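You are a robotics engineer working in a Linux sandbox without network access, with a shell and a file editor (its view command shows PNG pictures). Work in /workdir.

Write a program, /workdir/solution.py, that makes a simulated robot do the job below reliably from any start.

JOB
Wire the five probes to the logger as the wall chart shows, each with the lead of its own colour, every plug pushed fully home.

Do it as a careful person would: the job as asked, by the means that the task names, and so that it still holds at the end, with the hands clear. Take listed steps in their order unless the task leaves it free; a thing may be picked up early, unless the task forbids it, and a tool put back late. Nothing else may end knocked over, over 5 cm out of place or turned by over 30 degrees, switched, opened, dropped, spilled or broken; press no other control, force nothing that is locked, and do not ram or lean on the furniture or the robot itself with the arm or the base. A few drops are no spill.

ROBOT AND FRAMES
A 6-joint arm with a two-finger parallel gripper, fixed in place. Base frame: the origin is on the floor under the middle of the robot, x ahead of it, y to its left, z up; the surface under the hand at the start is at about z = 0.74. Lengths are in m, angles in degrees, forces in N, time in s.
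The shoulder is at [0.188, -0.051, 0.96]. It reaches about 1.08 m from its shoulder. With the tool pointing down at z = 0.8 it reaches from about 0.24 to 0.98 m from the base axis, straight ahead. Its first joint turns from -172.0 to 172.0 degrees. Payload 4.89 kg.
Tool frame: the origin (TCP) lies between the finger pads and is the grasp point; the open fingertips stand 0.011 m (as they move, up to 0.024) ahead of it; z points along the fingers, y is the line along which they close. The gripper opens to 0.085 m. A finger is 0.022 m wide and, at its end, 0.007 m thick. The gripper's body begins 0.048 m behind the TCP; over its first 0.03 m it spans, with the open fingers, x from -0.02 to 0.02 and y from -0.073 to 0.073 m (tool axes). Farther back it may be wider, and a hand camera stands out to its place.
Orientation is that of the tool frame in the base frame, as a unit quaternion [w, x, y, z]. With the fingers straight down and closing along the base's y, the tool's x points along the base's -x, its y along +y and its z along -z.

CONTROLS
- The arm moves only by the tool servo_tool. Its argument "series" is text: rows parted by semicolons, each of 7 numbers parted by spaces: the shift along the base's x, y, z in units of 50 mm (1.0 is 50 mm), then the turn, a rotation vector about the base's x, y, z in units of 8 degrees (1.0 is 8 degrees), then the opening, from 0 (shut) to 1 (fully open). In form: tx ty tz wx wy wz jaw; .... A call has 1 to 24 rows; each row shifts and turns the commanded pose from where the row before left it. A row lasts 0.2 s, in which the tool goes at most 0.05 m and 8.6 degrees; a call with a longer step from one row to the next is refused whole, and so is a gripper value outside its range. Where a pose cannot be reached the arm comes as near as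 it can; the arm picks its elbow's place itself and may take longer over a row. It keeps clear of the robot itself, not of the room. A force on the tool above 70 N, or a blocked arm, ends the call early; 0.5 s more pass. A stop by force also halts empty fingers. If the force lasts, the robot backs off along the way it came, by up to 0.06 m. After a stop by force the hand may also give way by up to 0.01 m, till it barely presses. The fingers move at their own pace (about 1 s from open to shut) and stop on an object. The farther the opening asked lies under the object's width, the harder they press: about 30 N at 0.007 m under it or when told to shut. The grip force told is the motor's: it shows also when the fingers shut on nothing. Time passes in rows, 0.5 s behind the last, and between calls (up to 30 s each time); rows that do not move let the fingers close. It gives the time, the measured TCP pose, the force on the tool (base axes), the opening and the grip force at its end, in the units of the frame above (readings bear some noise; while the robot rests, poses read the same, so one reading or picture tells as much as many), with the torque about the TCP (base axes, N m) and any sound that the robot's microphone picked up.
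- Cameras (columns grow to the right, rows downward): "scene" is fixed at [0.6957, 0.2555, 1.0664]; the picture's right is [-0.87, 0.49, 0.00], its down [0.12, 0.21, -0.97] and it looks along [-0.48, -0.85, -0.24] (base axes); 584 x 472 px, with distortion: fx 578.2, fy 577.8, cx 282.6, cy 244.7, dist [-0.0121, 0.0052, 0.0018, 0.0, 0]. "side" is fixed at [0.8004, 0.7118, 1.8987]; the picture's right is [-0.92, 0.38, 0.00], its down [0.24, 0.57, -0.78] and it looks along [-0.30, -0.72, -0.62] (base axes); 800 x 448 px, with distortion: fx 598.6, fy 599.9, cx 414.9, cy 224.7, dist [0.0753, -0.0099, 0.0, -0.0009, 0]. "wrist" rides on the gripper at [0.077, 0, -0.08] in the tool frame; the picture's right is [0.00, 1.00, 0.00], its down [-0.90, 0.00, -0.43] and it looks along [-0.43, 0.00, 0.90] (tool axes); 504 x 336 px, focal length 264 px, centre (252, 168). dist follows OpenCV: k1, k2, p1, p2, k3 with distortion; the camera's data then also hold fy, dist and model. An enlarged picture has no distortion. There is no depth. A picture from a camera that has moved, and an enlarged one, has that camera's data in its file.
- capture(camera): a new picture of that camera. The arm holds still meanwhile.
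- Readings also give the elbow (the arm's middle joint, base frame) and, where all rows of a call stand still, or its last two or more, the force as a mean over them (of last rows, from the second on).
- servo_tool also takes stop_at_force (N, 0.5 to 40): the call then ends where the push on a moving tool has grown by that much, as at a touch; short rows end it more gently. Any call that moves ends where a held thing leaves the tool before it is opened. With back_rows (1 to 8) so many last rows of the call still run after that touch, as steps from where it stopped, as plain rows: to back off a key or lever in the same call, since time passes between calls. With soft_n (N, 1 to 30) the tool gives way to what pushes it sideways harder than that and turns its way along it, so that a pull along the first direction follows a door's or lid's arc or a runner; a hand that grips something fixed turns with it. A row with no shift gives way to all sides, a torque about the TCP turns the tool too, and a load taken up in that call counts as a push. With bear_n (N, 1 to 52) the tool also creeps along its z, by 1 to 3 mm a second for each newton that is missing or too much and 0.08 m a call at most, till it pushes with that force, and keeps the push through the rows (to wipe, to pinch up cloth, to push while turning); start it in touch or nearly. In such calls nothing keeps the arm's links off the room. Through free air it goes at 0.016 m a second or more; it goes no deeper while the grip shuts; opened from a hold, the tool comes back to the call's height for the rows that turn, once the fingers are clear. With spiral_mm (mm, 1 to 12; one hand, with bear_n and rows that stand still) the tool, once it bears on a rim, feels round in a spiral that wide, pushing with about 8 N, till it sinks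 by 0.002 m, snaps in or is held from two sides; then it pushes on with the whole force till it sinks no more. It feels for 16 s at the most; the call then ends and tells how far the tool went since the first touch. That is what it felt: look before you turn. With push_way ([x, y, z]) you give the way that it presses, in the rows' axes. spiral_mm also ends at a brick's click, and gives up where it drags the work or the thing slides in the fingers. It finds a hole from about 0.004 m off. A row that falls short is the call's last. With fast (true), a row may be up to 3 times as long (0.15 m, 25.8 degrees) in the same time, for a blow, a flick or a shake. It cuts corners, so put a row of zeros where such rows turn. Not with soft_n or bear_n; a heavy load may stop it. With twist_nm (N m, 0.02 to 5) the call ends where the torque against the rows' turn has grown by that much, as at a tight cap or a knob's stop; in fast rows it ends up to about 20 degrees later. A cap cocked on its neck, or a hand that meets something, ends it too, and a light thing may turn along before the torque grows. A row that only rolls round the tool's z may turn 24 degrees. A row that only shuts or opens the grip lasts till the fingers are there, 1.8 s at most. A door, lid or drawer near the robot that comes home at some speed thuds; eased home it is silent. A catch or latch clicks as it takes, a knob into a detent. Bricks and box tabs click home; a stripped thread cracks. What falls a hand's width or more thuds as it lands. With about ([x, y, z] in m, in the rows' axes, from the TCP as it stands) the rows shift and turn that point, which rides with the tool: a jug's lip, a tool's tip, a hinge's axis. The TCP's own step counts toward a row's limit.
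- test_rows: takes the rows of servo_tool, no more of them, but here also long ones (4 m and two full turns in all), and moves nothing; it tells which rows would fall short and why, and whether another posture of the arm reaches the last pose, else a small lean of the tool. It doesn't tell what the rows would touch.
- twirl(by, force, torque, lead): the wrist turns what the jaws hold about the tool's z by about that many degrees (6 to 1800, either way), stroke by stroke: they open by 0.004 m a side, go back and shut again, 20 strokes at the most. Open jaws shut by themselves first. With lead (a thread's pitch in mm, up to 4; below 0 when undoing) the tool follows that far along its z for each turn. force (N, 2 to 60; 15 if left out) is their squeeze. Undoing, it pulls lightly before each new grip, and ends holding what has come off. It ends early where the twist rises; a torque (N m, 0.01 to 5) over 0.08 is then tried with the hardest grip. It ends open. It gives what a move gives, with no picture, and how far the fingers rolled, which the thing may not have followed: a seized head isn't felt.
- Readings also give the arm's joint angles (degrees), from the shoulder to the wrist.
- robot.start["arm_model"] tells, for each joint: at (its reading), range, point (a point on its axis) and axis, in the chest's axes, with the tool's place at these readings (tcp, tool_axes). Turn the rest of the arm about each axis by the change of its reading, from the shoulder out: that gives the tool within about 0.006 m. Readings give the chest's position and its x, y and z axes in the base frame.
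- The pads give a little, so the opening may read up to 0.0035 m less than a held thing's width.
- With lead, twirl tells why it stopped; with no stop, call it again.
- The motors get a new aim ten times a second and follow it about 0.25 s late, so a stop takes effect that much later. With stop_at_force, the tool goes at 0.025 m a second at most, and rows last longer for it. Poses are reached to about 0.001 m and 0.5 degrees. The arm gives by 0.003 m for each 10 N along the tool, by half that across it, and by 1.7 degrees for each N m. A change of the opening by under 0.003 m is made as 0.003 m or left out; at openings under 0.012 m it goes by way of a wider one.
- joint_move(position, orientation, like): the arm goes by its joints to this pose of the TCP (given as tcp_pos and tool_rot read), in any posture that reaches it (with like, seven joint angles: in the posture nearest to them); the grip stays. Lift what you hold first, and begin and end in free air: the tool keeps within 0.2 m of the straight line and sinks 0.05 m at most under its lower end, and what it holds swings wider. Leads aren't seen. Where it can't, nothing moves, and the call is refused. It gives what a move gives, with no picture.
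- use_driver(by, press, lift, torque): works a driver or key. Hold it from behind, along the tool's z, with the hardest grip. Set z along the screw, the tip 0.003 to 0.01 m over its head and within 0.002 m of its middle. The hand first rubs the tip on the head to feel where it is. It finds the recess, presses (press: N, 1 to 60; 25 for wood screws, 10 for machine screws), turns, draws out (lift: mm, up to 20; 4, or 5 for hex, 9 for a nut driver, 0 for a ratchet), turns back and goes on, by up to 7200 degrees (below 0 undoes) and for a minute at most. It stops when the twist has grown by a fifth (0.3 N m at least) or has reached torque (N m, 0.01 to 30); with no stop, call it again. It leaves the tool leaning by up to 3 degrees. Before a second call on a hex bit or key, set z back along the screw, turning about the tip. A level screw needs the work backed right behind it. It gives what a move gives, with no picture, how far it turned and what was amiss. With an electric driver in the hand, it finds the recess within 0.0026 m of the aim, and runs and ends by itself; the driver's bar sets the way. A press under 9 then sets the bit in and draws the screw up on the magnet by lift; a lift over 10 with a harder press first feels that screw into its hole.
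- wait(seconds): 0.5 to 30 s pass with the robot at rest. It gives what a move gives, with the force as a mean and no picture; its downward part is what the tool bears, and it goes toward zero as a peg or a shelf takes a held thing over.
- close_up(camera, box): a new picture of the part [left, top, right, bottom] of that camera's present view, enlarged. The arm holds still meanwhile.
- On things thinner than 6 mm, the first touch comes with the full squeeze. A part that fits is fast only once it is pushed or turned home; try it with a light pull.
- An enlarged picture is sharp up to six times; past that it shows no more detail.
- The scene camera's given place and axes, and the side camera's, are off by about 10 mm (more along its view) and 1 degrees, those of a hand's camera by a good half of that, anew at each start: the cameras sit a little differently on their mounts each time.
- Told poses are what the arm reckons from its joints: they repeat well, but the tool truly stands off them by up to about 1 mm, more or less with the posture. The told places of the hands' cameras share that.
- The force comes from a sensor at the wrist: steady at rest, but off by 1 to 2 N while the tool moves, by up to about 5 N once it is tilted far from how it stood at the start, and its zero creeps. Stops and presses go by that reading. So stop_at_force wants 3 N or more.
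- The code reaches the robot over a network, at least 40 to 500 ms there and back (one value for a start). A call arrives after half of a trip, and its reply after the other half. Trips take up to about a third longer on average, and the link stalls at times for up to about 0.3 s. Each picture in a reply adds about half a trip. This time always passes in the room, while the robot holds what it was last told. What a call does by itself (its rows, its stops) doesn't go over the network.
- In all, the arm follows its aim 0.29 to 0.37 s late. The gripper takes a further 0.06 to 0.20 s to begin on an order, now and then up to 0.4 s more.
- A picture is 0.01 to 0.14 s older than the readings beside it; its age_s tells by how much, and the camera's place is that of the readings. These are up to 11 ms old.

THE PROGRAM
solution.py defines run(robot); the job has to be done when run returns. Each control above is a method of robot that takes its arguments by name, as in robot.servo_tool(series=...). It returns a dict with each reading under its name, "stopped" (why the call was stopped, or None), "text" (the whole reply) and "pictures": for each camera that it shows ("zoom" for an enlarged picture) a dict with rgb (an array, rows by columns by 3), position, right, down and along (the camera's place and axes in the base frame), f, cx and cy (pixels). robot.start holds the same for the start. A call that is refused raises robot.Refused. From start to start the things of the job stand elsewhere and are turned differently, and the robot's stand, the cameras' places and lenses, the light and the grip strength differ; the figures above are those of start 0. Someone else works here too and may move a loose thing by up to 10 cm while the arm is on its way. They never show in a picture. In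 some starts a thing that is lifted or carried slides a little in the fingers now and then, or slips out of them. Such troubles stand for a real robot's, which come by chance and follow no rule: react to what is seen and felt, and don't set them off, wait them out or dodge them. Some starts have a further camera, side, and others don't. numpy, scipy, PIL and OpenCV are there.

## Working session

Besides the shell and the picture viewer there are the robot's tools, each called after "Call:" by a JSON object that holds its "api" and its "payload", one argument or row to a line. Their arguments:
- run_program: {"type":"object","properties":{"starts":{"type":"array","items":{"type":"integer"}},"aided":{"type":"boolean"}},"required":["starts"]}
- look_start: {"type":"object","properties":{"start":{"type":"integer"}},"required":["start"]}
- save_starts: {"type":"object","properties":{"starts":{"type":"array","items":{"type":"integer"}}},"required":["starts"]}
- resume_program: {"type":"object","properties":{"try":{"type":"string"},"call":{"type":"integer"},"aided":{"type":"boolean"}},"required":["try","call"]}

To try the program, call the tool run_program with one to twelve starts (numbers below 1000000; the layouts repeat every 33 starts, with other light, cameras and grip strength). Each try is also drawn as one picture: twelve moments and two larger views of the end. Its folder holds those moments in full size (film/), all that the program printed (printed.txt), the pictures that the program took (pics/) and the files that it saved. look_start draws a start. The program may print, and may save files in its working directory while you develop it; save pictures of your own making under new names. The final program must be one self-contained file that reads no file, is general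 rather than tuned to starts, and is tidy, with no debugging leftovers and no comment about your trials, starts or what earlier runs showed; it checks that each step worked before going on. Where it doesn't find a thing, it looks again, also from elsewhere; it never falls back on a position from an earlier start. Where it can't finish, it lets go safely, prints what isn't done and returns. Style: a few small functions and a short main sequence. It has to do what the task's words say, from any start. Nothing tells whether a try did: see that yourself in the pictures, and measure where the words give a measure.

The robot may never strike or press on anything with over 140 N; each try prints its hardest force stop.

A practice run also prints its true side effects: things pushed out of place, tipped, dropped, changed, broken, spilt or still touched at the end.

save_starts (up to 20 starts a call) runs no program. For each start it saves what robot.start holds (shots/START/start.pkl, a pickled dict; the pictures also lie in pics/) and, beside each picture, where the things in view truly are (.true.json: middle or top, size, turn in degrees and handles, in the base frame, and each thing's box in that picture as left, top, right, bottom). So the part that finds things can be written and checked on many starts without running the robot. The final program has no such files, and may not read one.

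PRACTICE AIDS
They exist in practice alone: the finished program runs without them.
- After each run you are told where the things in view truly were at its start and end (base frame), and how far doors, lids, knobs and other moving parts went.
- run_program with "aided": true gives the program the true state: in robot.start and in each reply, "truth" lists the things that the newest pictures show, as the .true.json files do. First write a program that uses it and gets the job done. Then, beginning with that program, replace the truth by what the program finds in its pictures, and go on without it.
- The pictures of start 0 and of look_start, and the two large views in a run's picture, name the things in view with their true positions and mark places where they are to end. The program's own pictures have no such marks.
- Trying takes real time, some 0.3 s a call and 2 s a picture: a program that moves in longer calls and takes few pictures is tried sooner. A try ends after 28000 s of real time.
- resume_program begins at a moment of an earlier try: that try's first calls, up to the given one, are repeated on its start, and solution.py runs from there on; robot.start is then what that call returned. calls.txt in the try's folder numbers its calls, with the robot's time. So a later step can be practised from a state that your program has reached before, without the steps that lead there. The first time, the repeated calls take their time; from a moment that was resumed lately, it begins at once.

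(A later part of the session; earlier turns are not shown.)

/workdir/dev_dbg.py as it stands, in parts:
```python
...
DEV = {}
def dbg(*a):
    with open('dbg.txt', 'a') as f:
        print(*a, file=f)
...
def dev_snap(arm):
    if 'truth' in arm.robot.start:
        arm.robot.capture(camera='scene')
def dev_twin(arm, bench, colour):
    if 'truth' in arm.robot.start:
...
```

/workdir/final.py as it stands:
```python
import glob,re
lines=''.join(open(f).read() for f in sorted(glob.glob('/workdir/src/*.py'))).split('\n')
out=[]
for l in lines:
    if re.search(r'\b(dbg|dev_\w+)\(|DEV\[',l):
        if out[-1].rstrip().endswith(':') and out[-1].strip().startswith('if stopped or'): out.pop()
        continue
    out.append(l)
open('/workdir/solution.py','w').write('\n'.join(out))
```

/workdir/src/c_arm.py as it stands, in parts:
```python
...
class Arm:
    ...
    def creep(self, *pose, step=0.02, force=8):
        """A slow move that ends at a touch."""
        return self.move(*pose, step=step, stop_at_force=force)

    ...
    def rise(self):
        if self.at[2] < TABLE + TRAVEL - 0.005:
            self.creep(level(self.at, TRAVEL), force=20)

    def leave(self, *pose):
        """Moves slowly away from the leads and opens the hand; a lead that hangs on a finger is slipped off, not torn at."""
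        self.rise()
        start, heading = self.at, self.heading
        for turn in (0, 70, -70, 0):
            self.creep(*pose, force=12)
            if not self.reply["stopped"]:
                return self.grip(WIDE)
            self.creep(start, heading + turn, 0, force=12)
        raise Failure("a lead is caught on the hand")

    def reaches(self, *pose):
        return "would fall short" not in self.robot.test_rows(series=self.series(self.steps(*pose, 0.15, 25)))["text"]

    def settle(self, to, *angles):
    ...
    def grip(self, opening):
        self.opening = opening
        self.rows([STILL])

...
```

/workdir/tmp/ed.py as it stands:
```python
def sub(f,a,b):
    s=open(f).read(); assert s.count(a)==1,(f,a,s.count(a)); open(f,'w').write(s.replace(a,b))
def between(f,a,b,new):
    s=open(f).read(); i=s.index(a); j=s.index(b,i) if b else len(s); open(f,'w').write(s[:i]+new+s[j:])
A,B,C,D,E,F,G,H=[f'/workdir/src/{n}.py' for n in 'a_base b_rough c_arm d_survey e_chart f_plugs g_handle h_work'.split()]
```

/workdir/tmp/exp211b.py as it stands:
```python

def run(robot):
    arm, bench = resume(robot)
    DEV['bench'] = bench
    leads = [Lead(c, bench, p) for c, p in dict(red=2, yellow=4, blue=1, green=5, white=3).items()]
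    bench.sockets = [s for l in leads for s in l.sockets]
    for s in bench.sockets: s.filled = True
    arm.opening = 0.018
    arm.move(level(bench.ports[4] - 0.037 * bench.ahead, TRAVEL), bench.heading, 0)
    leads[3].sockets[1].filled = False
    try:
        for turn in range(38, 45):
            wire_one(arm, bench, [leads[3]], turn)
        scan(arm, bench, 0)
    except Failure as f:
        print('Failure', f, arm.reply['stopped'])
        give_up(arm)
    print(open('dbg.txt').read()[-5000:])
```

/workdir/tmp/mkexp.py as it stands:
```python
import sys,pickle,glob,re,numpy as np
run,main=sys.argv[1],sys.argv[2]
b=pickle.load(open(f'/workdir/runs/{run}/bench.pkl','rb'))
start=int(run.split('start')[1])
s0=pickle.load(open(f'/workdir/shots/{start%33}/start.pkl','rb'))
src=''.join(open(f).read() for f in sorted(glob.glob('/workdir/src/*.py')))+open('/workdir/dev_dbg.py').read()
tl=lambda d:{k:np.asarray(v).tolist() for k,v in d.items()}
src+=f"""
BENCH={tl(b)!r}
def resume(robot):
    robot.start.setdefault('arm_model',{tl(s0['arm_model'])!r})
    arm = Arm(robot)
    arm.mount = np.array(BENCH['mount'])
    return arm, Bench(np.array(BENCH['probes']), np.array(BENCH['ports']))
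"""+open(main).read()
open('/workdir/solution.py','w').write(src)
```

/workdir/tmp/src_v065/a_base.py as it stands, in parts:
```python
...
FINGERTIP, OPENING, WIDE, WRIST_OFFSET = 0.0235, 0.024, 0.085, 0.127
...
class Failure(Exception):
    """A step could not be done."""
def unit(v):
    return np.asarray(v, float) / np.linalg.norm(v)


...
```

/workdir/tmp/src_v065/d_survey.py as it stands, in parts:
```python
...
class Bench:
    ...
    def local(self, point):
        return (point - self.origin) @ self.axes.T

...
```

Call:
{"api": "resume_program", "payload": {
  "try": "065_start211",
  "call": 697,
  "aided": true
}}

```text
start 211: the program ran to its end; ended at 1592 s after 85 calls; force stops 0; side effects: green lead is still touched; picture: runs/067_start211/film.png
truly, at the start (base frame, m): red lead middle [0.174, -0.614, 0.746]; red plug middle [0.055, -0.731, 0.747], turned 41.0 degrees; red plug middle [0.064, -0.669, 0.747], turned 35.0 degrees; yellow lead middle [0.167, -0.61, 0.744]; yellow plug middle [0.202, -0.445, 0.746], turned 49.0 degrees; yellow plug middle [0.227, -0.506, 0.747], turned -106.0 degrees; blue lead middle [0.53, -0.407, 0.743]; blue plug middle [0.383, -0.325, 0.746], turned 141.0 degrees; blue plug middle [0.443, -0.331, 0.746], turned 110.0 degrees; green lead middle [0.108, -0.674, 0.744]; green plug middle [-0.06, -0.671, 0.746], turned -142.0 degrees; green plug middle [-0.006, -0.637, 0.746], turned -81.0 degrees; white lead middle [0.284, -0.536, 0.743]; white plug middle [0.353, -0.389, 0.746], turned 174.0 degrees; white plug middle [0.367, -0.439, 0.746], turned 47.0 degrees
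truly, at the end (base frame, m): red lead middle [0.306, -0.577, 0.78]; red plug middle [0.243, -0.722, 0.774], turned -135.0 degrees; red plug middle [0.481, -0.485, 0.801], turned 45.0 degrees; yellow lead middle [0.254, -0.622, 0.789]; yellow plug middle [0.447, -0.517, 0.801], turned -132.0 degrees; yellow plug middle [0.178, -0.788, 0.774], turned -114.0 degrees; blue lead middle [0.31, -0.557, 0.786]; blue plug middle [0.276, -0.69, 0.774], turned -135.0 degrees; blue plug middle [0.416, -0.55, 0.801], turned -166.0 degrees; green lead middle [0.235, -0.637, 0.81]; green plug middle [0.382, -0.582, 0.802], turned -134.0 degrees; green plug middle [0.146, -0.819, 0.774], turned -138.0 degrees; white lead middle [0.215, -0.631, 0.775]; white plug middle [0.35, -0.615, 0.801], turned 40.0 degrees; white plug middle [0.211, -0.755, 0.774], turned 60.0 degrees
Failure a lead is caught on the hand None
SCAN 1430 []
SCAN 1437 []
  down 0.8 0.5 False
  grip 1454 0.0129 [ 0.4 -1.2  0.9] -0.3 
  unplug True [ 3.2 -2.   1. ] pop
  hoist [ 0.3 -0.2  0. ]
   !move 1474 stopped in row 13: the force on the tool changed by as much as was ask [ 0.0012 -0.0023 -0.0345] [ 1.4 -3.9 -2.6]
  spiral 2 [-0.2242  8.951   0.0652]  it sank and bears again, or is held from t None
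   !move 1497 stopped in row 18: the force on the tool changed by as much as was ask [-0.01    0.0101 -0.001 ] [-0.4 -0.2  0.7]
  push True -11.2 [ 0.4243 -0.1413  0.7   ] -2.0
SCAN 1521 []
SCAN 1531 ['g(0.373 0.004 1 s0.79 c0.32)']
PICK None None 
SCAN 1541 ['g(0.377 -0.000 -2 s0.82 c0.22)']
PICK g~(0.092 -0.089 -75 s0.82 c0.01) 20 
  closer ['g~(0.090 -0.093 -100 s0.77)']
  down 1.0 7.5 False
  grip 1556 0.0028 [0.1 0.8 8.7] 0.8 
  set down [ 0.0932 -0.2128  0.0245] [0.2868 0.0928 0.    ]
   !move 1561 stopped in row 5: the force on the tool changed by as much as was aske [ 0.0102 -0.01   -0.3184] [-0.1 -2.7 -0.7]
   !move 1563 stopped in row 2: the force on the tool changed by as much as was aske [ 0.1469  0.053  -0.3009] [ 0.3 -3.7 -2.3]
   !move 1565 stopped in row 2: the force on the tool changed by as much as was aske [ 0.0644 -0.0676  0.0536] [ 1.7 -6.2 -3.6]
   !move 1578 stopped in row 2: the force on the tool changed by as much as was aske [-0.1673 -0.1786 -0.1663] [ 4.8 -8.7 -9.8]
   !move 1581 stopped in row 2: the force on the tool changed by as much as was aske [-0.1688 -0.1789 -0.167 ] [ 3.9 -7.3 -8.4]
   !move 1586 stopped in row 2: the force on the tool changed by as much as was aske [-0.1704 -0.1872 -0.1715] [ 7.1 -7.8 -8.1]
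   !move 1589 stopped in row 6: the held thing left the tool; the commanded pose is  [0.0058 0.0036 0.0026] [ 1.2 -3.2 -1.9]
   !move 1590 stopped in row 2: the force on the tool changed by as much as was aske [-0.1675 -0.1804 -0.1645] [ 0.9 -7.6 -5.7]
```

```bash
cd /workdir && ls runs/067_start211/film runs/067_start211/pics | tr '\n' ' '; tail -22 runs/067_start211/calls.txt | tr '\n' ';'
```

```text
runs/067_start211/film: 00_1413s.png 01_1413s.png 02_1487s.png 03_1487s.png 04_1487s.png 05_1487s.png 06_1569s.png 07_1569s.png 08_1569s.png 09_1569s.png 10_1592s.png 11_1592s.png  runs/067_start211/pics: 753_zoom.json 753_zoom.png 757_wrist.json 757_wrist.png 759_wrist.json 759_wrist.png 761_wrist.json 761_wrist.png 764_wrist.json 764_wrist.png 766_wrist.json 766_wrist.png 768_wrist.json 768_wrist.png 792_wrist.json 792_wrist.png 794_wrist.json 794_wrist.png 796_wrist.json 796_wrist.png 799_wrist.json 799_wrist.png 801_wrist.json 801_wrist.png 803_wrist.json 803_wrist.png 806_wrist.json 806_wrist.png 808_wrist.json 808_wrist.png 810_wrist.json 810_wrist.png 814_wrist.json 814_wrist.png 761 1551.1 s servo_tool;762 1552.5 s servo_tool;763 1553.5 s servo_tool;764 1554.4 s servo_tool;765 1555.8 s servo_tool;766 1556.2 s test_rows;767 1556.2 s test_rows;768 1560.6 s servo_tool;769 1562.6 s servo_tool;770 1564.6 s servo_tool;771 1568.8 s servo_tool;772 1570.1 s servo_tool;773 1571.7 s servo_tool;774 1575.8 s servo_tool;775 1577.8 s servo_tool;776 1579.4 s servo_tool;777 1581.2 s servo_tool;778 1584.5 s servo_tool;779 1586.0 s servo_tool;780 1588.6 s servo_tool;781 1590.3 s servo_tool;782 1592.1 s servo_tool;
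```

View /workdir/runs/067_start211/film.png

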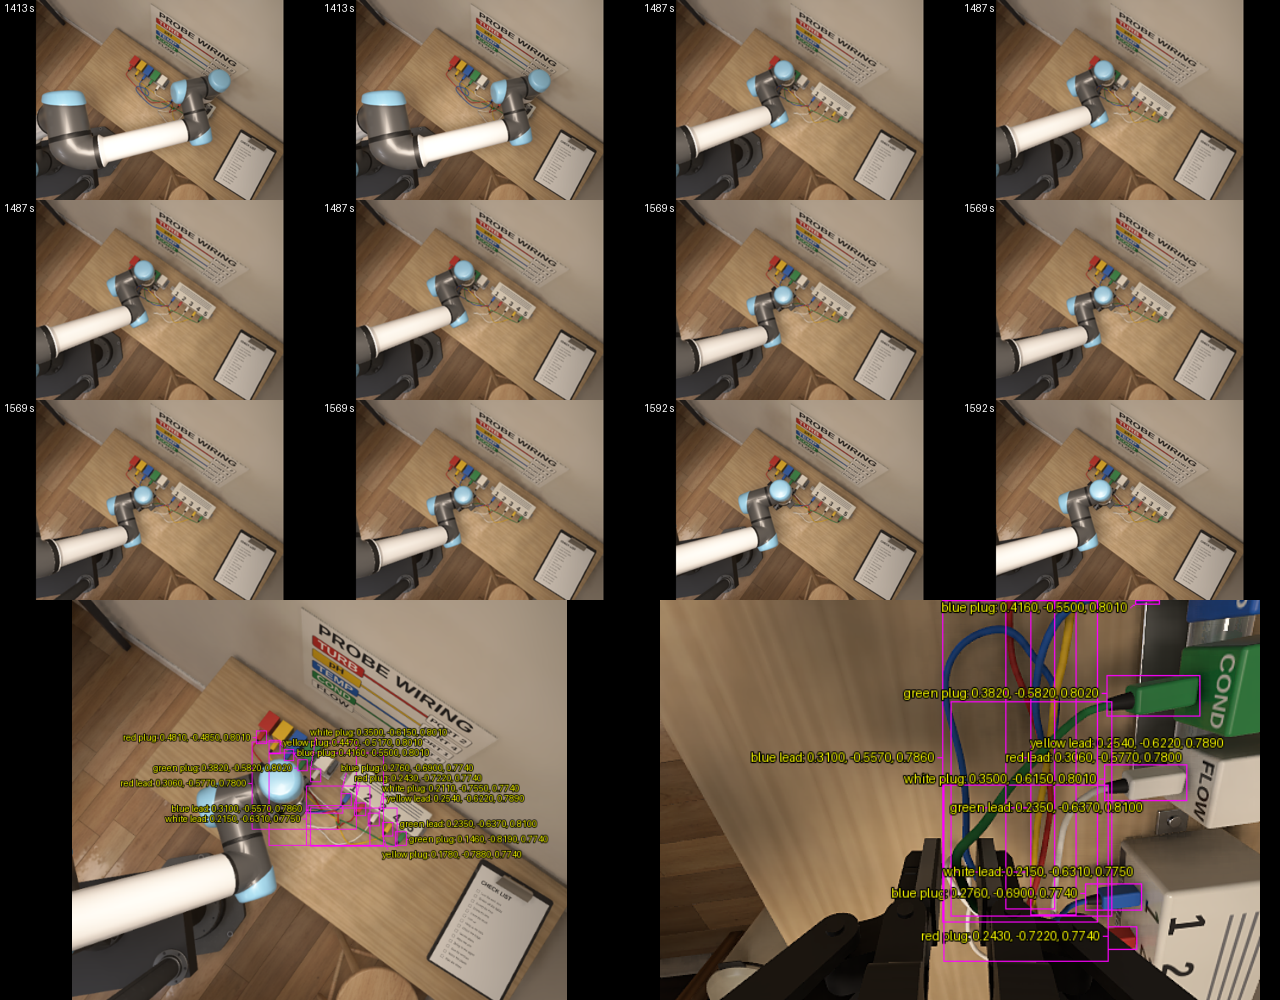

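```bash
cd /workdir && python3 - <<'E'
exec(open('tmp/ed.py').read())
between(C,'''        self.rise()
        start, heading = self.at''','''        raise Failure("a lead is caught''','''        self.rise()
        for slack in (0.03, 0.05, 0.07, 0.09):
            self.creep(*pose, force=10)
            if not self.reply["stopped"]:
                return self.grip(WIDE)
            dev_snap(self)
            self.opening = 2 * OPENING
            self.creep(self.at + slack * unit(self.force), None, 0)
            dev_snap(self)
            self.rise()
            dev_snap(self)
''')
sub('/workdir/dev_dbg.py',"""        arm.robot.capture(camera='scene')
def dev_twin""","""        arm.robot.capture(camera='wrist'); arm.robot.capture(camera='scene'); dbg('  snap', DEV['bench'].local(arm.at), DEV['bench'].axes @ arm.force)
def dev_twin""")
E
python3 tmp/mkexp.py 065_start211 tmp/exp211b.py
```

```text
(no output)
```

Call:
{"api": "resume_program", "payload": {
  "try": "065_start211",
  "call": 697,
  "aided": true
}}

```text
start 211: the program ran to its end; ended at 1620 s after 106 calls; force stops 0; side effects: none; picture: runs/068_start211/film.png
truly, at the start (base frame, m): red lead middle [0.174, -0.614, 0.746]; red plug middle [0.055, -0.731, 0.747], turned 41.0 degrees; red plug middle [0.064, -0.669, 0.747], turned 35.0 degrees; yellow lead middle [0.167, -0.61, 0.744]; yellow plug middle [0.202, -0.445, 0.746], turned 49.0 degrees; yellow plug middle [0.227, -0.506, 0.747], turned -106.0 degrees; blue lead middle [0.53, -0.407, 0.743]; blue plug middle [0.383, -0.325, 0.746], turned 141.0 degrees; blue plug middle [0.443, -0.331, 0.746], turned 110.0 degrees; green lead middle [0.108, -0.674, 0.744]; green plug middle [-0.06, -0.671,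 0.746], turned -142.0 degrees; green plug middle [-0.006, -0.637, 0.746], turned -81.0 degrees; white lead middle [0.284, -0.536, 0.743]; white plug middle [0.353, -0.389, 0.746], turned 174.0 degrees; white plug middle [0.367, -0.439, 0.746], turned 47.0 degrees
truly, at the end (base frame, m): red lead middle [0.308, -0.578, 0.774]; red plug middle [0.243, -0.722, 0.774], turned -135.0 degrees; red plug middle [0.481, -0.485, 0.801], turned 45.0 degrees; yellow lead middle [0.254, -0.623, 0.783]; yellow plug middle [0.447, -0.517, 0.801], turned -132.0 degrees; yellow plug middle [0.178, -0.788, 0.774], turned -111.0 degrees; blue lead middle [0.32, -0.554, 0.773]; blue plug middle [0.276, -0.69, 0.774], turned -135.0 degrees; blue plug middle [0.416, -0.55, 0.801], turned -162.0 degrees; green lead middle [0.238, -0.639, 0.798]; green plug middle [0.382, -0.582, 0.801], turned -135.0 degrees; green plug middle [0.146, -0.819, 0.774], turned -138.0 degrees; white lead middle [0.215, -0.632, 0.773]; white plug middle [0.35, -0.615, 0.801], turned 42.0 degrees; white plug middle [0.211, -0.755, 0.774], turned 62.0 degrees; clipboard middle [-0.141, -1.018, 0.749], turned -131.0 degrees
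SCAN 1430 []
SCAN 1437 []
  down 0.4 1.3 False
  grip 1454 0.0132 [1.2 0.2 0.7] 0.5 
  unplug True [ 3.3 -1.8  1.1] pop
  hoist [ 0.3 -0.2  0. ]
   !move 1474 stopped in row 13: the force on the tool changed by as much as was ask [ 0.0011 -0.0019 -0.0326] [ 1.4 -3.4 -2.2]
  spiral 2 [-0.3444  9.7338  0.1641]  it sank and bears again, or is held from t None
   !move 1497 stopped in row 18: the force on the tool changed by as much as was ask [-0.0107  0.0107 -0.0006] [-5.2  1.7  2.7]
  push True -11.2 [ 2.4768 -4.8781  2.7   ] -2.7
SCAN 1522 []
SCAN 1532 []
SCAN 1542 []
PICK g~(0.062 -0.082 50 s0.45 c0.18) 20 
  closer ['g~(0.058 -0.081 50 s0.48 c0.16)']
   !move 1553 stopped in row 3: the force on the tool changed by as much as was aske [ 0.0001 -0.0001  0.0045] [ 0.1 -0.8  3.5]
  down 4.5 2.4 True
  grip 1554 0.0028 [0.6 0.6 4.2] 4.3 
  set down [ 0.0619 -0.1217  0.0245] [ 0.0581 -0.0783  0.    ]
   !move 1560 stopped in row 7: the force on the tool changed by as much as was aske [ 0.0013 -0.0018 -0.0388] [ 0.7 -2.2 -2. ]
   !move 1562 stopped in row 1: the force on the tool changed by as much as was aske [ 0.0669 -0.0289 -0.037 ] [ 3.2 -2.4 -3.1]
   !move 1566 stopped in row 5: the force on the tool changed by as much as was aske [ 0.0023 -0.0017  0.0053] [ 2.2 -3.   1.7]
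   !move 1568 stopped in row 5: the force on the tool changed by as much as was aske [ 0.0006 -0.0011  0.0249] [ 3.3 -3.6  2.6]
   !move 1575 stopped in row 4: the force on the tool changed by as much as was aske [ 0.0032 -0.0018 -0.0115] [ 7.1 -8.4 -8.8]
   !move 1578 stopped in row 2: the force on the tool changed by as much as was aske [-0.1489 -0.1641 -0.1726] [  7.  -13.1 -13.6]
  snap [ 0.0513 -0.1142  0.1274] [  4.3078  14.2145 -13.6   ]
   !move 1580 None [-0.0022  0.0024  0.0057] [-0.1 -0.6  0.3]
  snap [ 0.0576 -0.0963  0.1128] [0.4948 0.3537 0.3   ]
  snap [ 0.0572 -0.0964  0.1301] [0.1411 0.8486 0.4   ]
SCAN 1600 []
SCAN 1610 ['g(0.373 0.003 1 s0.78 c0.27)']
PICK None None
```

```bash
cd /workdir && python3 final.py && python3 -c "import solution" && cp solution.py tmp/final_v069.py && diff tmp/final_v065.py solution.py; grep -c -E "dbg|dev_|DEV\[" solution.py
```

```text
213a214,215
>         if "force" in (stopped or "") and not options:
>             raise Failure("the hand was caught on its way")
230c232,244
<             self.move(level(self.at, TRAVEL))
---
>             self.creep(level(self.at, TRAVEL), force=20)
> 
>     def leave(self, *pose):
>         """Moves slowly away from the leads and opens the hand; a lead that hangs on a finger is slipped off, not torn at."""
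>         self.rise()
>         for slack in (0.03, 0.05, 0.07, 0.09):
>             self.creep(*pose, force=10)
>             if not self.reply["stopped"]:
>                 return self.grip(WIDE)
>             self.opening = 2 * OPENING
>             self.creep(self.at + slack * unit(self.force), None, 0)
>             self.rise()
>         raise Failure("a lead is caught on the hand")
710,716c724,730
<     """Grips a plug in its socket by the boot and pushes on its shoulders; False if there is none."""
<     boot = Piece(socket.colour, BOOT, socket.at - (LENGTH + max(out, 0) + 0.009) * bench.ahead, bench.heading)
<     if not take(arm, grasp_of(arm, boot)):
<         return False
<     push(arm, bench)
<     let_go(arm)
<     return True
---
>     """Grips a plug in its socket, by the boot if it can, and pushes it; False if there is none."""
>     for width, back in ((BOOT, LENGTH + 0.009), (BODY, LENGTH / 2 + 0.004)):
>         if take(arm, grasp_of(arm, Piece(socket.colour, width, socket.at - (back + out) * bench.ahead, bench.heading))):
>             push(arm, bench)
>             let_go(arm)
>             return True
>     return False
769c783
<     """How far a socket's plug stands out from home, by where its black boot begins; None if none is seen."""
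---
>     """How far a socket's plug, straight or askew, stands out from home, by where its black boot begins; None if none is seen."""
771,775c785,791
<     strip = view.sample(grid(socket.at + 0.004 * UP - LENGTH * bench.ahead, bench.right, -bench.ahead, (-0.001, 0, 0.001), outs))
<     light = np.log(strip.max(2).mean(1) + 8)
<     drop = np.convolve(light, np.repeat((-0.04, 0.04), 25), "valid")
<     out = outs[25 + drop.argmax()]
<     return out if drop.max() > 0.4 and out > -HOME else None
---
>     for aside in (0, -0.002, 0.002, -0.004, 0.004):
>         strip = view.sample(grid(socket.at + 0.004 * UP - LENGTH * bench.ahead, bench.right, -bench.ahead, aside + np.array([-0.001, 0, 0.001]), outs))
>         drop = np.convolve(np.log(strip.max(2).mean(1) + 8), np.repeat((-0.04, 0.04), 25), "valid")
>         out = outs[25 + drop.argmax()]
>         if drop.max() > 0.55 and out > -HOME:
>             return out
>     return None
813,814d828
<     arm.rise()
<     arm.opening = WIDE
818c832
<         arm.move(bench.place(across, ahead, 0.3), bench.heading, -12)
---
>         (arm.move if plans else arm.leave)(bench.place(across, ahead, 0.3), bench.heading, -12)
899c913
<     """Pushes a plug that is not home; the next time it is drawn and put in anew, which drops a cable caught on its pin."""
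---
>     """Pushes a plug that is not home; if it stays far out it is drawn and put in anew, which drops a cable caught on its pin."""
901,902c915,916
<     if socket.mended % 2:
<         socket.filled = reseat(arm, bench, socket, out)
---
>     if socket.mended % 2 or out < 1.5 * HOME:
>         socket.filled = reseat(arm, bench, socket, out) or out > 0
0
```

Call:
{"api": "run_program", "payload": {
  "starts": [244,235,232,233,236,240,248,251,256,257,259,261]
}}

```text
start 244: the program ran to its end; ended at 1095 s after 457 calls; force stops 0; side effects: none; picture: runs/069_start244/film.png
truly, at the start (base frame, m): red lead middle [0.174, -0.614, 0.746]; red plug middle [0.055, -0.731, 0.747], turned 41.0 degrees; red plug middle [0.064, -0.669, 0.747], turned 35.0 degrees; yellow lead middle [0.167, -0.61, 0.744]; yellow plug middle [0.202, -0.445, 0.746], turned 49.0 degrees; yellow plug middle [0.227, -0.506, 0.747], turned -106.0 degrees; blue lead middle [0.53, -0.407, 0.743]; blue plug middle [0.383, -0.325, 0.746], turned 141.0 degrees; blue plug middle [0.443, -0.331, 0.746], turned 110.0 degrees; green lead middle [0.108, -0.674, 0.744]; green plug middle [-0.06, -0.671, 0.746], turned -142.0 degrees; green plug middle [-0.006, -0.637, 0.746], turned -81.0 degrees; white lead middle [0.284, -0.536, 0.743]; white plug middle [0.353, -0.389, 0.746], turned 174.0 degrees; white plug middle [0.367, -0.439, 0.746], turned 47.0 degrees
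truly, at the end (base frame, m): red lead middle [0.328, -0.55, 0.762]; red plug middle [0.243, -0.723, 0.774], turned 53.0 degrees; red plug middle [0.481, -0.485, 0.801], turned -135.0 degrees; yellow lead middle [0.27, -0.597, 0.761]; yellow plug middle [0.448, -0.518, 0.801], turned -119.0 degrees; yellow plug middle [0.178, -0.788, 0.774], turned -150.0 degrees; blue lead middle [0.307, -0.542, 0.769]; blue plug middle [0.276, -0.69, 0.773], turned 89.0 degrees; blue plug middle [0.416, -0.55, 0.801], turned -128.0 degrees; green lead middle [0.213, -0.63, 0.765]; green plug middle [0.383, -0.583, 0.801], turned 63.0 degrees; green plug middle [0.146, -0.82, 0.774], turned 61.0 degrees; white lead middle [0.187, -0.602, 0.756]; white plug middle [0.351, -0.615, 0.801], turned 1.0 degrees; white plug middle [0.211, -0.755, 0.774], turned 61.0 degrees
All ten plugs are home.

start 235: the program ran to its end; ended at 1076 s after 436 calls; force stops 0; side effects: none; picture: runs/069_start235/film.png
truly, at the start (base frame, m): red lead middle [0.151, -0.657, 0.744]; red plug middle [0.027, -0.768, 0.746], turned -56.0 degrees; red plug middle [0.04, -0.708, 0.746], turned 24.0 degrees; yellow lead middle [0.164, -0.616, 0.745]; yellow plug middle [0.183, -0.448, 0.747], turned -108.0 degrees; yellow plug middle [0.21, -0.506, 0.747], turned -99.0 degrees; blue lead middle [0.443, -0.366, 0.743]; blue plug middle [0.318, -0.254, 0.746], turned 128.0 degrees; blue plug middle [0.376, -0.272, 0.746], turned 100.0 degrees; green lead middle [-0.055, -0.853, 0.743]; green plug middle [-0.145, -0.713, 0.746], turned 133.0 degrees; green plug middle [-0.09, -0.735, 0.746], turned 99.0 degrees; white lead middle [0.206, -0.511, 0.743]; white plug middle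 [0.323, -0.391, 0.746], turned 85.0 degrees; white plug middle [0.312, -0.451, 0.746], turned 126.0 degrees
truly, at the end (base frame, m): red lead middle [0.236, -0.569, 0.765]; red plug middle [0.172, -0.722, 0.774], turned 40.0 degrees; red plug middle [0.41, -0.485, 0.801], turned -127.0 degrees; yellow lead middle [0.188, -0.606, 0.756]; yellow plug middle [0.378, -0.518, 0.801], turned -129.0 degrees; yellow plug middle [0.108, -0.788, 0.774], turned -2.0 degrees; blue lead middle [0.226, -0.552, 0.762]; blue plug middle [0.205, -0.69, 0.774], turned -150.0 degrees; blue plug middle [0.345, -0.55, 0.801], turned -140.0 degrees; green lead middle [0.119, -0.622, 0.761]; green plug middle [0.313, -0.583, 0.801], turned -129.0 degrees; green plug middle [0.075, -0.82, 0.774], turned 1.0 degrees; white lead middle [0.13, -0.608, 0.77]; white plug middle [0.28, -0.615, 0.801], turned -120.0 degrees; white plug middle [0.14, -0.755, 0.774], turned 60.0 degrees
All ten plugs are home.

start 232: the program ran to its end; ended at 1332 s after 545 calls; force stops 0; side effects: none; picture: runs/069_start232/film.png
truly, at the start (base frame, m): red lead middle [0.262, -0.751, 0.744]; red plug middle [0.142, -0.867, 0.746], turned 84.0 degrees; red plug middle [0.162, -0.81, 0.746], turned 29.0 degrees; yellow lead middle [0.224, -0.67, 0.743]; yellow plug middle [0.242, -0.505, 0.746], turned 57.0 degrees; yellow plug middle [0.271, -0.557, 0.746], turned 89.0 degrees; blue lead middle [0.591, -0.477, 0.743]; blue plug middle [0.467, -0.365, 0.746], turned 132.0 degrees; blue plug middle [0.527, -0.372, 0.746], turned 105.0 degrees; green lead middle [0.11, -0.894, 0.743]; green plug middle [-0.025, -0.805, 0.746], turned 158.0 degrees; green plug middle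 [0.034, -0.793, 0.746], turned 133.0 degrees; white lead middle [0.345, -0.61, 0.743]; white plug middle [0.445, -0.508, 0.746], turned 124.0 degrees; white plug middle [0.462, -0.565, 0.746], turned 83.0 degrees
truly, at the end (base frame, m): red lead middle [0.339, -0.589, 0.764]; red plug middle [0.279, -0.758, 0.774], turned 178.0 degrees; red plug middle [0.516, -0.521, 0.801], turned -134.0 degrees; yellow lead middle [0.29, -0.622, 0.761]; yellow plug middle [0.484, -0.553, 0.801], turned -134.0 degrees; yellow plug middle [0.214, -0.823, 0.774], turned -24.0 degrees; blue lead middle [0.301, -0.604, 0.765]; blue plug middle [0.311, -0.726, 0.774], turned -68.0 degrees; blue plug middle [0.451, -0.585, 0.801], turned -69.0 degrees; green lead middle [0.228, -0.657, 0.759]; green plug middle [0.418, -0.618, 0.801], turned -76.0 degrees; green plug middle [0.181, -0.855, 0.774], turned -68.0 degrees; white lead middle [0.244, -0.641, 0.764]; white plug middle [0.246, -0.791, 0.774], turned 26.0 degrees; white plug middle [0.386, -0.651, 0.801], turned -111.0 degrees
All ten plugs are home.

start 233: the program ran to its end; ended at 939 s after 356 calls; force stops 0; side effects: none; picture: runs/069_start233/film.png
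truly, at the start (base frame, m): red lead middle [0.251, -0.574, 0.743]; red plug middle [0.227, -0.74, 0.746], turned -113.0 degrees; red plug middle [0.2, -0.686, 0.746], turned -102.0 degrees; yellow lead middle [0.393, -0.623, 0.768]; yellow plug middle [0.461, -0.486, 0.746], turned -41.0 degrees; yellow plug middle [0.478, -0.544, 0.746], turned -72.0 degrees; blue lead middle [0.746, -0.417, 0.743]; blue plug middle [0.656, -0.329, 0.746], turned -175.0 degrees; blue plug middle [0.716, -0.33, 0.746], turned -176.0 degrees; green lead middle [0.111, -0.839, 0.743]; green plug middle [0.018, -0.699, 0.746], turned 120.0 degrees; green plug middle [0.069, -0.731, 0.746], turned 79.0 degrees; white lead middle [0.378, -0.51, 0.743]; white plug middle [0.43, -0.351, 0.746], turned 82.0 degrees; white plug middle [0.448, -0.409, 0.746], turned 48.0 degrees
truly, at the end (base frame, m): red lead middle [0.409, -0.504, 0.757]; red plug middle [0.349, -0.687, 0.774], turned -7.0 degrees; red plug middle [0.587, -0.45, 0.801], turned -123.0 degrees; yellow lead middle [0.357, -0.565, 0.759]; yellow plug middle [0.554, -0.482, 0.801], turned -133.0 degrees; yellow plug middle [0.284, -0.752, 0.774], turned 45.0 degrees; blue lead middle [0.384, -0.496, 0.756]; blue plug middle [0.522, -0.515, 0.801], turned -52.0 degrees; blue plug middle [0.382, -0.655, 0.774], turned -69.0 degrees; green lead middle [0.297, -0.592, 0.758]; green plug middle [0.489, -0.547, 0.801], turned -129.0 degrees; green plug middle [0.252, -0.785, 0.774], turned -31.0 degrees; white lead middle [0.344, -0.567, 0.76]; white plug middle [0.317, -0.72, 0.774], turned 74.0 degrees; white plug middle [0.457, -0.58, 0.801], turned -134.0 degrees
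All ten plugs are home.

start 236: the program ran to its end; ended at 1031 s after 434 calls; force stops 0; side effects: none; picture: runs/069_start236/film.png
truly, at the start (base frame, m): red lead middle [0.166, -0.735, 0.743]; red plug middle [0.059, -0.863, 0.746], turned -159.0 degrees; red plug middle [0.064, -0.803, 0.746], turned -132.0 degrees; yellow lead middle [0.009, -0.642, 0.743]; yellow plug middle [0.114, -0.511, 0.746], turned 25.0 degrees; yellow plug middle [0.11, -0.572, 0.746], turned 64.0 degrees; blue lead middle [0.485, -0.417, 0.743]; blue plug middle [0.322, -0.378, 0.746], turned 161.0 degrees; blue plug middle [0.378, -0.356, 0.746], turned 133.0 degrees; green lead middle [0.031, -0.89, 0.743]; green plug middle [-0.047, -0.761, 0.746], turned 160.0 degrees; green plug middle [0.014, -0.763, 0.746], turned 92.0 degrees; white lead middle [0.363, -0.576, 0.743]; white plug middle [0.424, -0.434, 0.746], turned 104.0 degrees; white plug middle [0.454, -0.486, 0.746], turned 51.0 degrees
truly, at the end (base frame, m): red lead middle [0.262, -0.578, 0.757]; red plug middle [0.208, -0.758, 0.774], turned -59.0 degrees; red plug middle [0.445, -0.52, 0.801], turned -111.0 degrees; yellow lead middle [0.214, -0.625, 0.766]; yellow plug middle [0.413, -0.553, 0.801], turned -124.0 degrees; yellow plug middle [0.143, -0.823, 0.774], turned 4.0 degrees; blue lead middle [0.25, -0.576, 0.758]; blue plug middle [0.24, -0.725, 0.774], turned -9.0 degrees; blue plug middle [0.38, -0.585, 0.801], turned -130.0 degrees; green lead middle [0.162, -0.657, 0.761]; green plug middle [0.348, -0.618, 0.801], turned -125.0 degrees; green plug middle [0.11, -0.856, 0.774], turned -1.0 degrees; white lead middle [0.177, -0.626, 0.763]; white plug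 middle [0.315, -0.651, 0.801], turned -120.0 degrees; white plug middle [0.175, -0.791, 0.774], turned 47.0 degrees
All ten plugs are home.

start 240: the program ran to its end; ended at 968 s after 421 calls; force stops 0; side effects: none; picture: runs/069_start240/film.png
truly, at the start (base frame, m): red lead middle [0.114, -0.643, 0.743]; red plug middle [0.012, -0.777, 0.746], turned -135.0 degrees; red plug middle [0.025, -0.719, 0.746], turned -145.0 degrees; yellow lead middle [0.039, -0.56, 0.743]; yellow plug middle [0.066, -0.396, 0.746], turned 54.0 degrees; yellow plug middle [0.092, -0.45, 0.746], turned 94.0 degrees; blue lead middle [0.428, -0.27, 0.743]; blue plug middle [0.27, -0.216, 0.746], turned 156.0 degrees; blue plug middle [0.328, -0.199, 0.746], turned 128.0 degrees; green lead middle [0.043, -0.881, 0.743]; green plug middle [-0.077, -0.837, 0.746], turned -15.0 degrees; green plug middle [-0.02, -0.858, 0.746], turned 9.0 degrees; white lead middle [0.254, -0.537, 0.743]; white plug middle [0.354, -0.404, 0.746], turned 64.0 degrees; white plug middle [0.352, -0.464, 0.746], turned 29.0 degrees
truly, at the end (base frame, m): red lead middle [0.24, -0.479, 0.764]; red plug middle [0.173, -0.652, 0.774], turned -150.0 degrees; red plug middle [0.41, -0.414, 0.801], turned -134.0 degrees; yellow lead middle [0.182, -0.52, 0.76]; yellow plug middle [0.378, -0.447, 0.801], turned -134.0 degrees; yellow plug middle [0.108, -0.717, 0.774], turned 40.0 degrees; blue lead middle [0.198, -0.5, 0.76]; blue plug middle [0.205, -0.619, 0.774], turned 52.0 degrees; blue plug middle [0.345, -0.479, 0.801], turned 60.0 degrees; green lead middle [0.117, -0.577, 0.761]; green plug middle [0.313, -0.512, 0.801], turned 27.0 degrees; green plug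 middle [0.075, -0.749, 0.774], turned 48.0 degrees; white lead middle [0.159, -0.522, 0.754]; white plug middle [0.28, -0.544, 0.801], turned 47.0 degrees; white plug middle [0.14, -0.684, 0.774], turned -34.0 degrees
All ten plugs are home.

start 248: the program ran to its end; ended at 1183 s after 536 calls; force stops 0; side effects: none; picture: runs/069_start248/film.png
truly, at the start (base frame, m): red lead middle [0.137, -0.632, 0.743]; red plug middle [0.025, -0.75, 0.746], turned 40.0 degrees; red plug middle [0.061, -0.702, 0.747], turned 11.0 degrees; yellow lead middle [0.011, -0.427, 0.743]; yellow plug middle [0.15, -0.337, 0.746], turned -20.0 degrees; yellow plug middle [0.128, -0.393, 0.746], turned 11.0 degrees; blue lead middle [0.406, -0.312, 0.743]; blue plug middle [0.247, -0.26, 0.746], turned 156.0 degrees; blue plug middle [0.307, -0.261, 0.746], turned 115.0 degrees; green lead middle [0.045, -0.876, 0.75]; green plug middle [-0.112, -0.825, 0.746], turned -108.0 degrees; green plug middle [-0.052, -0.817, 0.746], turned -70.0 degrees; white lead middle [0.309, -0.472, 0.743]; white plug middle [0.356, -0.322, 0.746], turned 99.0 degrees; white plug middle [0.388, -0.373, 0.746], turned 58.0 degrees
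truly, at the end (base frame, m): red lead middle [0.232, -0.494, 0.757]; red plug middle [0.173, -0.652, 0.774], turned -75.0 degrees; red plug middle [0.41, -0.414, 0.801], turned -131.0 degrees; yellow lead middle [0.187, -0.525, 0.771]; yellow plug middle [0.108, -0.717, 0.774], turned -133.0 degrees; yellow plug middle [0.377, -0.447, 0.801], turned -133.0 degrees; blue lead middle [0.172, -0.484, 0.757]; blue plug middle [0.345, -0.479, 0.801], turned -120.0 degrees; blue plug middle [0.205, -0.619, 0.774], turned 50.0 degrees; green lead middle [0.138, -0.55, 0.768]; green plug middle [0.075, -0.749, 0.774], turned -135.0 degrees; green plug middle [0.312, -0.512, 0.801], turned 38.0 degrees; white lead middle [0.132, -0.516, 0.761]; white plug middle [0.28, -0.544, 0.801], turned -133.0 degrees; white plug middle [0.14, -0.684, 0.774], turned 60.0 degrees
All ten plugs are home.

start 251: the program ran to its end; ended at 1076 s after 457 calls; force stops 0; side effects: none; picture: runs/069_start251/film.png
truly, at the start (base frame, m): red lead middle [0.164, -0.64, 0.746]; red plug middle [0.046, -0.751, 0.746], turned 96.0 degrees; red plug middle [0.052, -0.691, 0.746], turned -145.0 degrees; yellow lead middle [0.133, -0.666, 0.743]; yellow plug middle [0.151, -0.5, 0.746], turned 56.0 degrees; yellow plug middle [0.18, -0.553, 0.746], turned 82.0 degrees; blue lead middle [0.347, -0.464, 0.743]; blue plug middle [0.311, -0.303, 0.746], turned -96.0 degrees; blue plug middle [0.357, -0.34, 0.746], turned 94.0 degrees; green lead middle [0.06, -0.859, 0.743]; green plug middle [-0.085, -0.786, 0.746], turned 166.0 degrees; green plug middle [-0.028, -0.768, 0.746], turned 136.0 degrees; white lead middle [0.301, -0.488, 0.744]; white plug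 middle [0.415, -0.366, 0.747], turned -142.0 degrees; white plug middle [0.406, -0.428, 0.747], turned -138.0 degrees; clipboard middle [-0.141, -1.018, 0.749], turned -131.0 degrees
truly, at the end (base frame, m): red lead middle [0.307, -0.538, 0.757]; red plug middle [0.243, -0.723, 0.774], turned -4.0 degrees; red plug middle [0.481, -0.485, 0.801], turned -87.0 degrees; yellow lead middle [0.256, -0.594, 0.773]; yellow plug middle [0.178, -0.788, 0.774], turned -143.0 degrees; yellow plug middle [0.448, -0.518, 0.801], turned -129.0 degrees; blue lead middle [0.274, -0.516, 0.756]; blue plug middle [0.416, -0.55, 0.801], turned -110.0 degrees; blue plug middle [0.276, -0.69, 0.774], turned 49.0 degrees; green lead middle [0.192, -0.621, 0.762]; green plug middle [0.383, -0.583, 0.801], turned -132.0 degrees; green plug middle [0.146, -0.82, 0.774], turned -3.0 degrees; white lead middle [0.197, -0.594, 0.754]; white plug middle [0.351, -0.615, 0.801], turned 68.0 degrees; white plug middle [0.211, -0.755, 0.774], turned -116.0 degrees
All ten plugs are home.

start 256: the program ran to its end; ended at 1048 s after 441 calls; force stops 0; side effects: none; picture: runs/069_start256/film.png
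truly, at the start (base frame, m): red lead middle [0.14, -0.501, 0.743]; red plug middle [0.095, -0.66, 0.746], turned -42.0 degrees; red plug middle [0.078, -0.606, 0.746], turned -178.0 degrees; yellow lead middle [0.226, -0.425, 0.744]; yellow plug middle [0.316, -0.285, 0.747], turned -128.0 degrees; yellow plug middle [0.317, -0.344, 0.746], turned 26.0 degrees; blue lead middle [0.528, -0.201, 0.743]; blue plug middle [0.374, -0.137, 0.746], turned 152.0 degrees; blue plug middle [0.433, -0.124, 0.746], turned 124.0 degrees; green lead middle [0.101, -0.829, 0.743]; green plug middle [-0.014, -0.739, 0.746], turned -157.0 degrees; green plug middle [0.046, -0.74, 0.746], turned 41.0 degrees; white lead middle [0.25, -0.302, 0.743]; white plug middle [0.408, -0.245, 0.746], turned 3.0 degrees; white plug middle [0.372, -0.295, 0.746], turned 10.0 degrees
truly, at the end (base frame, m): red lead middle [0.299, -0.408, 0.76]; red plug middle [0.48, -0.343, 0.801], turned 45.0 degrees; red plug middle [0.243, -0.581, 0.774], turned 102.0 degrees; yellow lead middle [0.267, -0.462, 0.756]; yellow plug middle [0.178, -0.646, 0.774], turned 88.0 degrees; yellow plug middle [0.448, -0.376, 0.801], turned -127.0 degrees; blue lead middle [0.276, -0.434, 0.766]; blue plug middle [0.276, -0.549, 0.774], turned -106.0 degrees; blue plug middle [0.416, -0.409, 0.801], turned -138.0 degrees; green lead middle [0.2, -0.482, 0.755]; green plug middle [0.383, -0.441, 0.801], turned -131.0 degrees; green plug middle [0.146, -0.679, 0.774], turned -121.0 degrees; white lead middle [0.237, -0.455, 0.759]; white plug middle [0.211, -0.614, 0.774], turned 80.0 degrees; white plug middle [0.351, -0.474, 0.801], turned -128.0 degrees
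All ten plugs are home.

start 257: the program ran to its end; ended at 892 s after 360 calls; force stops 0; side effects: none; picture: runs/069_start257/film.png
truly, at the start (base frame, m): red lead middle [0.174, -0.594, 0.743]; red plug middle [0.119, -0.751, 0.746], turned -113.0 degrees; red plug middle [0.103, -0.693, 0.746], turned -112.0 degrees; yellow lead middle [0.232, -0.618, 0.743]; yellow plug middle [0.242, -0.452, 0.746], turned 83.0 degrees; yellow plug middle [0.273, -0.503, 0.746], turned 93.0 degrees; blue lead middle [0.594, -0.299, 0.743]; blue plug middle [0.43, -0.265, 0.746], turned 163.0 degrees; blue plug middle [0.485, -0.241, 0.746], turned 135.0 degrees; green lead middle [0.122, -0.94, 0.743]; green plug middle [0.051, -0.82, 0.746], turned 167.0 degrees; green plug middle [0.111, -0.828, 0.746], turned -113.0 degrees; white lead middle [0.327, -0.495, 0.743]; white plug middle [0.313, -0.328, 0.746], turned 88.0 degrees; white plug middle [0.343, -0.38, 0.746], turned 59.0 degrees
truly, at the end (base frame, m): red lead middle [0.344, -0.518, 0.757]; red plug middle [0.279, -0.687, 0.774], turned -93.0 degrees; red plug middle [0.516, -0.45, 0.801], turned -130.0 degrees; yellow lead middle [0.292, -0.558, 0.755]; yellow plug middle [0.484, -0.482, 0.801], turned -131.0 degrees; yellow plug middle [0.214, -0.752, 0.774], turned -97.0 degrees; blue lead middle [0.324, -0.501, 0.757]; blue plug middle [0.311, -0.655, 0.774], turned -125.0 degrees; blue plug middle [0.451, -0.515, 0.801], turned -122.0 degrees; green lead middle [0.244, -0.594, 0.761]; green plug middle [0.419, -0.547, 0.801], turned -134.0 degrees; green plug middle [0.181, -0.785, 0.774], turned -90.0 degrees; white lead middle [0.27, -0.553, 0.758]; white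 plug middle [0.246, -0.72, 0.774], turned 73.0 degrees; white plug middle [0.386, -0.58, 0.801], turned -132.0 degrees
All ten plugs are home.

start 259: the program ran to its end; ended at 1060 s after 393 calls; force stops 0; side effects: none; picture: runs/069_start259/film.png
truly, at the start (base frame, m): red lead middle [0.325, -0.592, 0.744]; red plug middle [0.19, -0.687, 0.746], turned 43.0 degrees; red plug middle [0.221, -0.635, 0.746], turned -133.0 degrees; yellow lead middle [0.409, -0.511, 0.744]; yellow plug middle [0.498, -0.371, 0.747], turned -125.0 degrees; yellow plug middle [0.51, -0.438, 0.747], turned -136.0 degrees; blue lead middle [0.687, -0.27, 0.743]; blue plug middle [0.533, -0.204, 0.746], turned 151.0 degrees; blue plug middle [0.592, -0.191, 0.746], turned 124.0 degrees; green lead middle [0.216, -0.863, 0.746]; green plug middle [0.127, -0.75, 0.746], turned 175.0 degrees; green plug middle [0.184, -0.767, 0.746], turned -170.0 degrees; white lead middle [0.448, -0.41, 0.743]; white plug middle [0.48, -0.246, 0.746], turned 36.0 degrees; white plug middle [0.504, -0.302, 0.746], turned -151.0 degrees
truly, at the end (base frame, m): red lead middle [0.392, -0.425, 0.756]; red plug middle [0.587, -0.379, 0.801], turned -136.0 degrees; red plug middle [0.349, -0.616, 0.774], turned 40.0 degrees; yellow lead middle [0.362, -0.489, 0.757]; yellow plug middle [0.554, -0.412, 0.801], turned -163.0 degrees; yellow plug middle [0.284, -0.681, 0.774], turned 69.0 degrees; blue lead middle [0.389, -0.433, 0.759]; blue plug middle [0.382, -0.584, 0.774], turned 14.0 degrees; blue plug middle [0.522, -0.444, 0.801], turned 132.0 degrees; green lead middle [0.298, -0.523, 0.766]; green plug middle [0.489, -0.477, 0.801], turned -147.0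 degrees; green plug middle [0.252, -0.714, 0.774], turned 78.0 degrees; white lead middle [0.295, -0.511, 0.764]; white plug middle [0.457, -0.509, 0.801], turned 179.0 degrees; white plug middle [0.317, -0.649, 0.774], turned -143.0 degrees
All ten plugs are home.

start 261: the program ran to its end; ended at 1045 s after 397 calls; force stops 0; side effects: none; picture: runs/069_start261/film.png
truly, at the start (base frame, m): red lead middle [0.171, -0.546, 0.743]; red plug middle [0.043, -0.655, 0.746], turned 169.0 degrees; red plug middle [0.056, -0.587, 0.746], turned 35.0 degrees; yellow lead middle [0.178, -0.574, 0.744]; yellow plug middle [0.185, -0.413, 0.746], turned 120.0 degrees; yellow plug middle [0.195, -0.452, 0.747], turned -89.0 degrees; blue lead middle [0.56, -0.252, 0.743]; blue plug middle [0.419, -0.163, 0.746], turned 142.0 degrees; blue plug middle [0.479, -0.16, 0.746], turned 114.0 degrees; green lead middle [0.016, -0.798, 0.743]; green plug middle [-0.118, -0.699, 0.746], turned 154.0 degrees; green plug middle [-0.057, -0.7, 0.746], turned 119.0 degrees; white lead middle [0.331, -0.533, 0.743]; white plug middle [0.397, -0.391, 0.746], turned 97.0 degrees; white plug middle [0.424, -0.445, 0.746], turned 52.0 degrees
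truly, at the end (base frame, m): red lead middle [0.304, -0.464, 0.757]; red plug middle [0.243, -0.652, 0.774], turned 35.0 degrees; red plug middle [0.481, -0.414, 0.801], turned -134.0 degrees; yellow lead middle [0.264, -0.532, 0.769]; yellow plug middle [0.178, -0.717, 0.774], turned -148.0 degrees; yellow plug middle [0.448, -0.447, 0.801], turned -131.0 degrees; blue lead middle [0.278, -0.46, 0.759]; blue plug middle [0.416, -0.479, 0.801], turned 65.0 degrees; blue plug middle [0.276, -0.619, 0.774], turned -32.0 degrees; green lead middle [0.196, -0.556, 0.771]; green plug middle [0.146, -0.749, 0.774], turned 134.0 degrees; green plug middle [0.383, -0.512, 0.801], turned 47.0 degrees; white lead middle [0.193, -0.522, 0.756]; white plug middle [0.351, -0.544, 0.801], turned -121.0 degrees; white plug middle [0.211, -0.684, 0.774], turned -31.0 degrees
All ten plugs are home.
```

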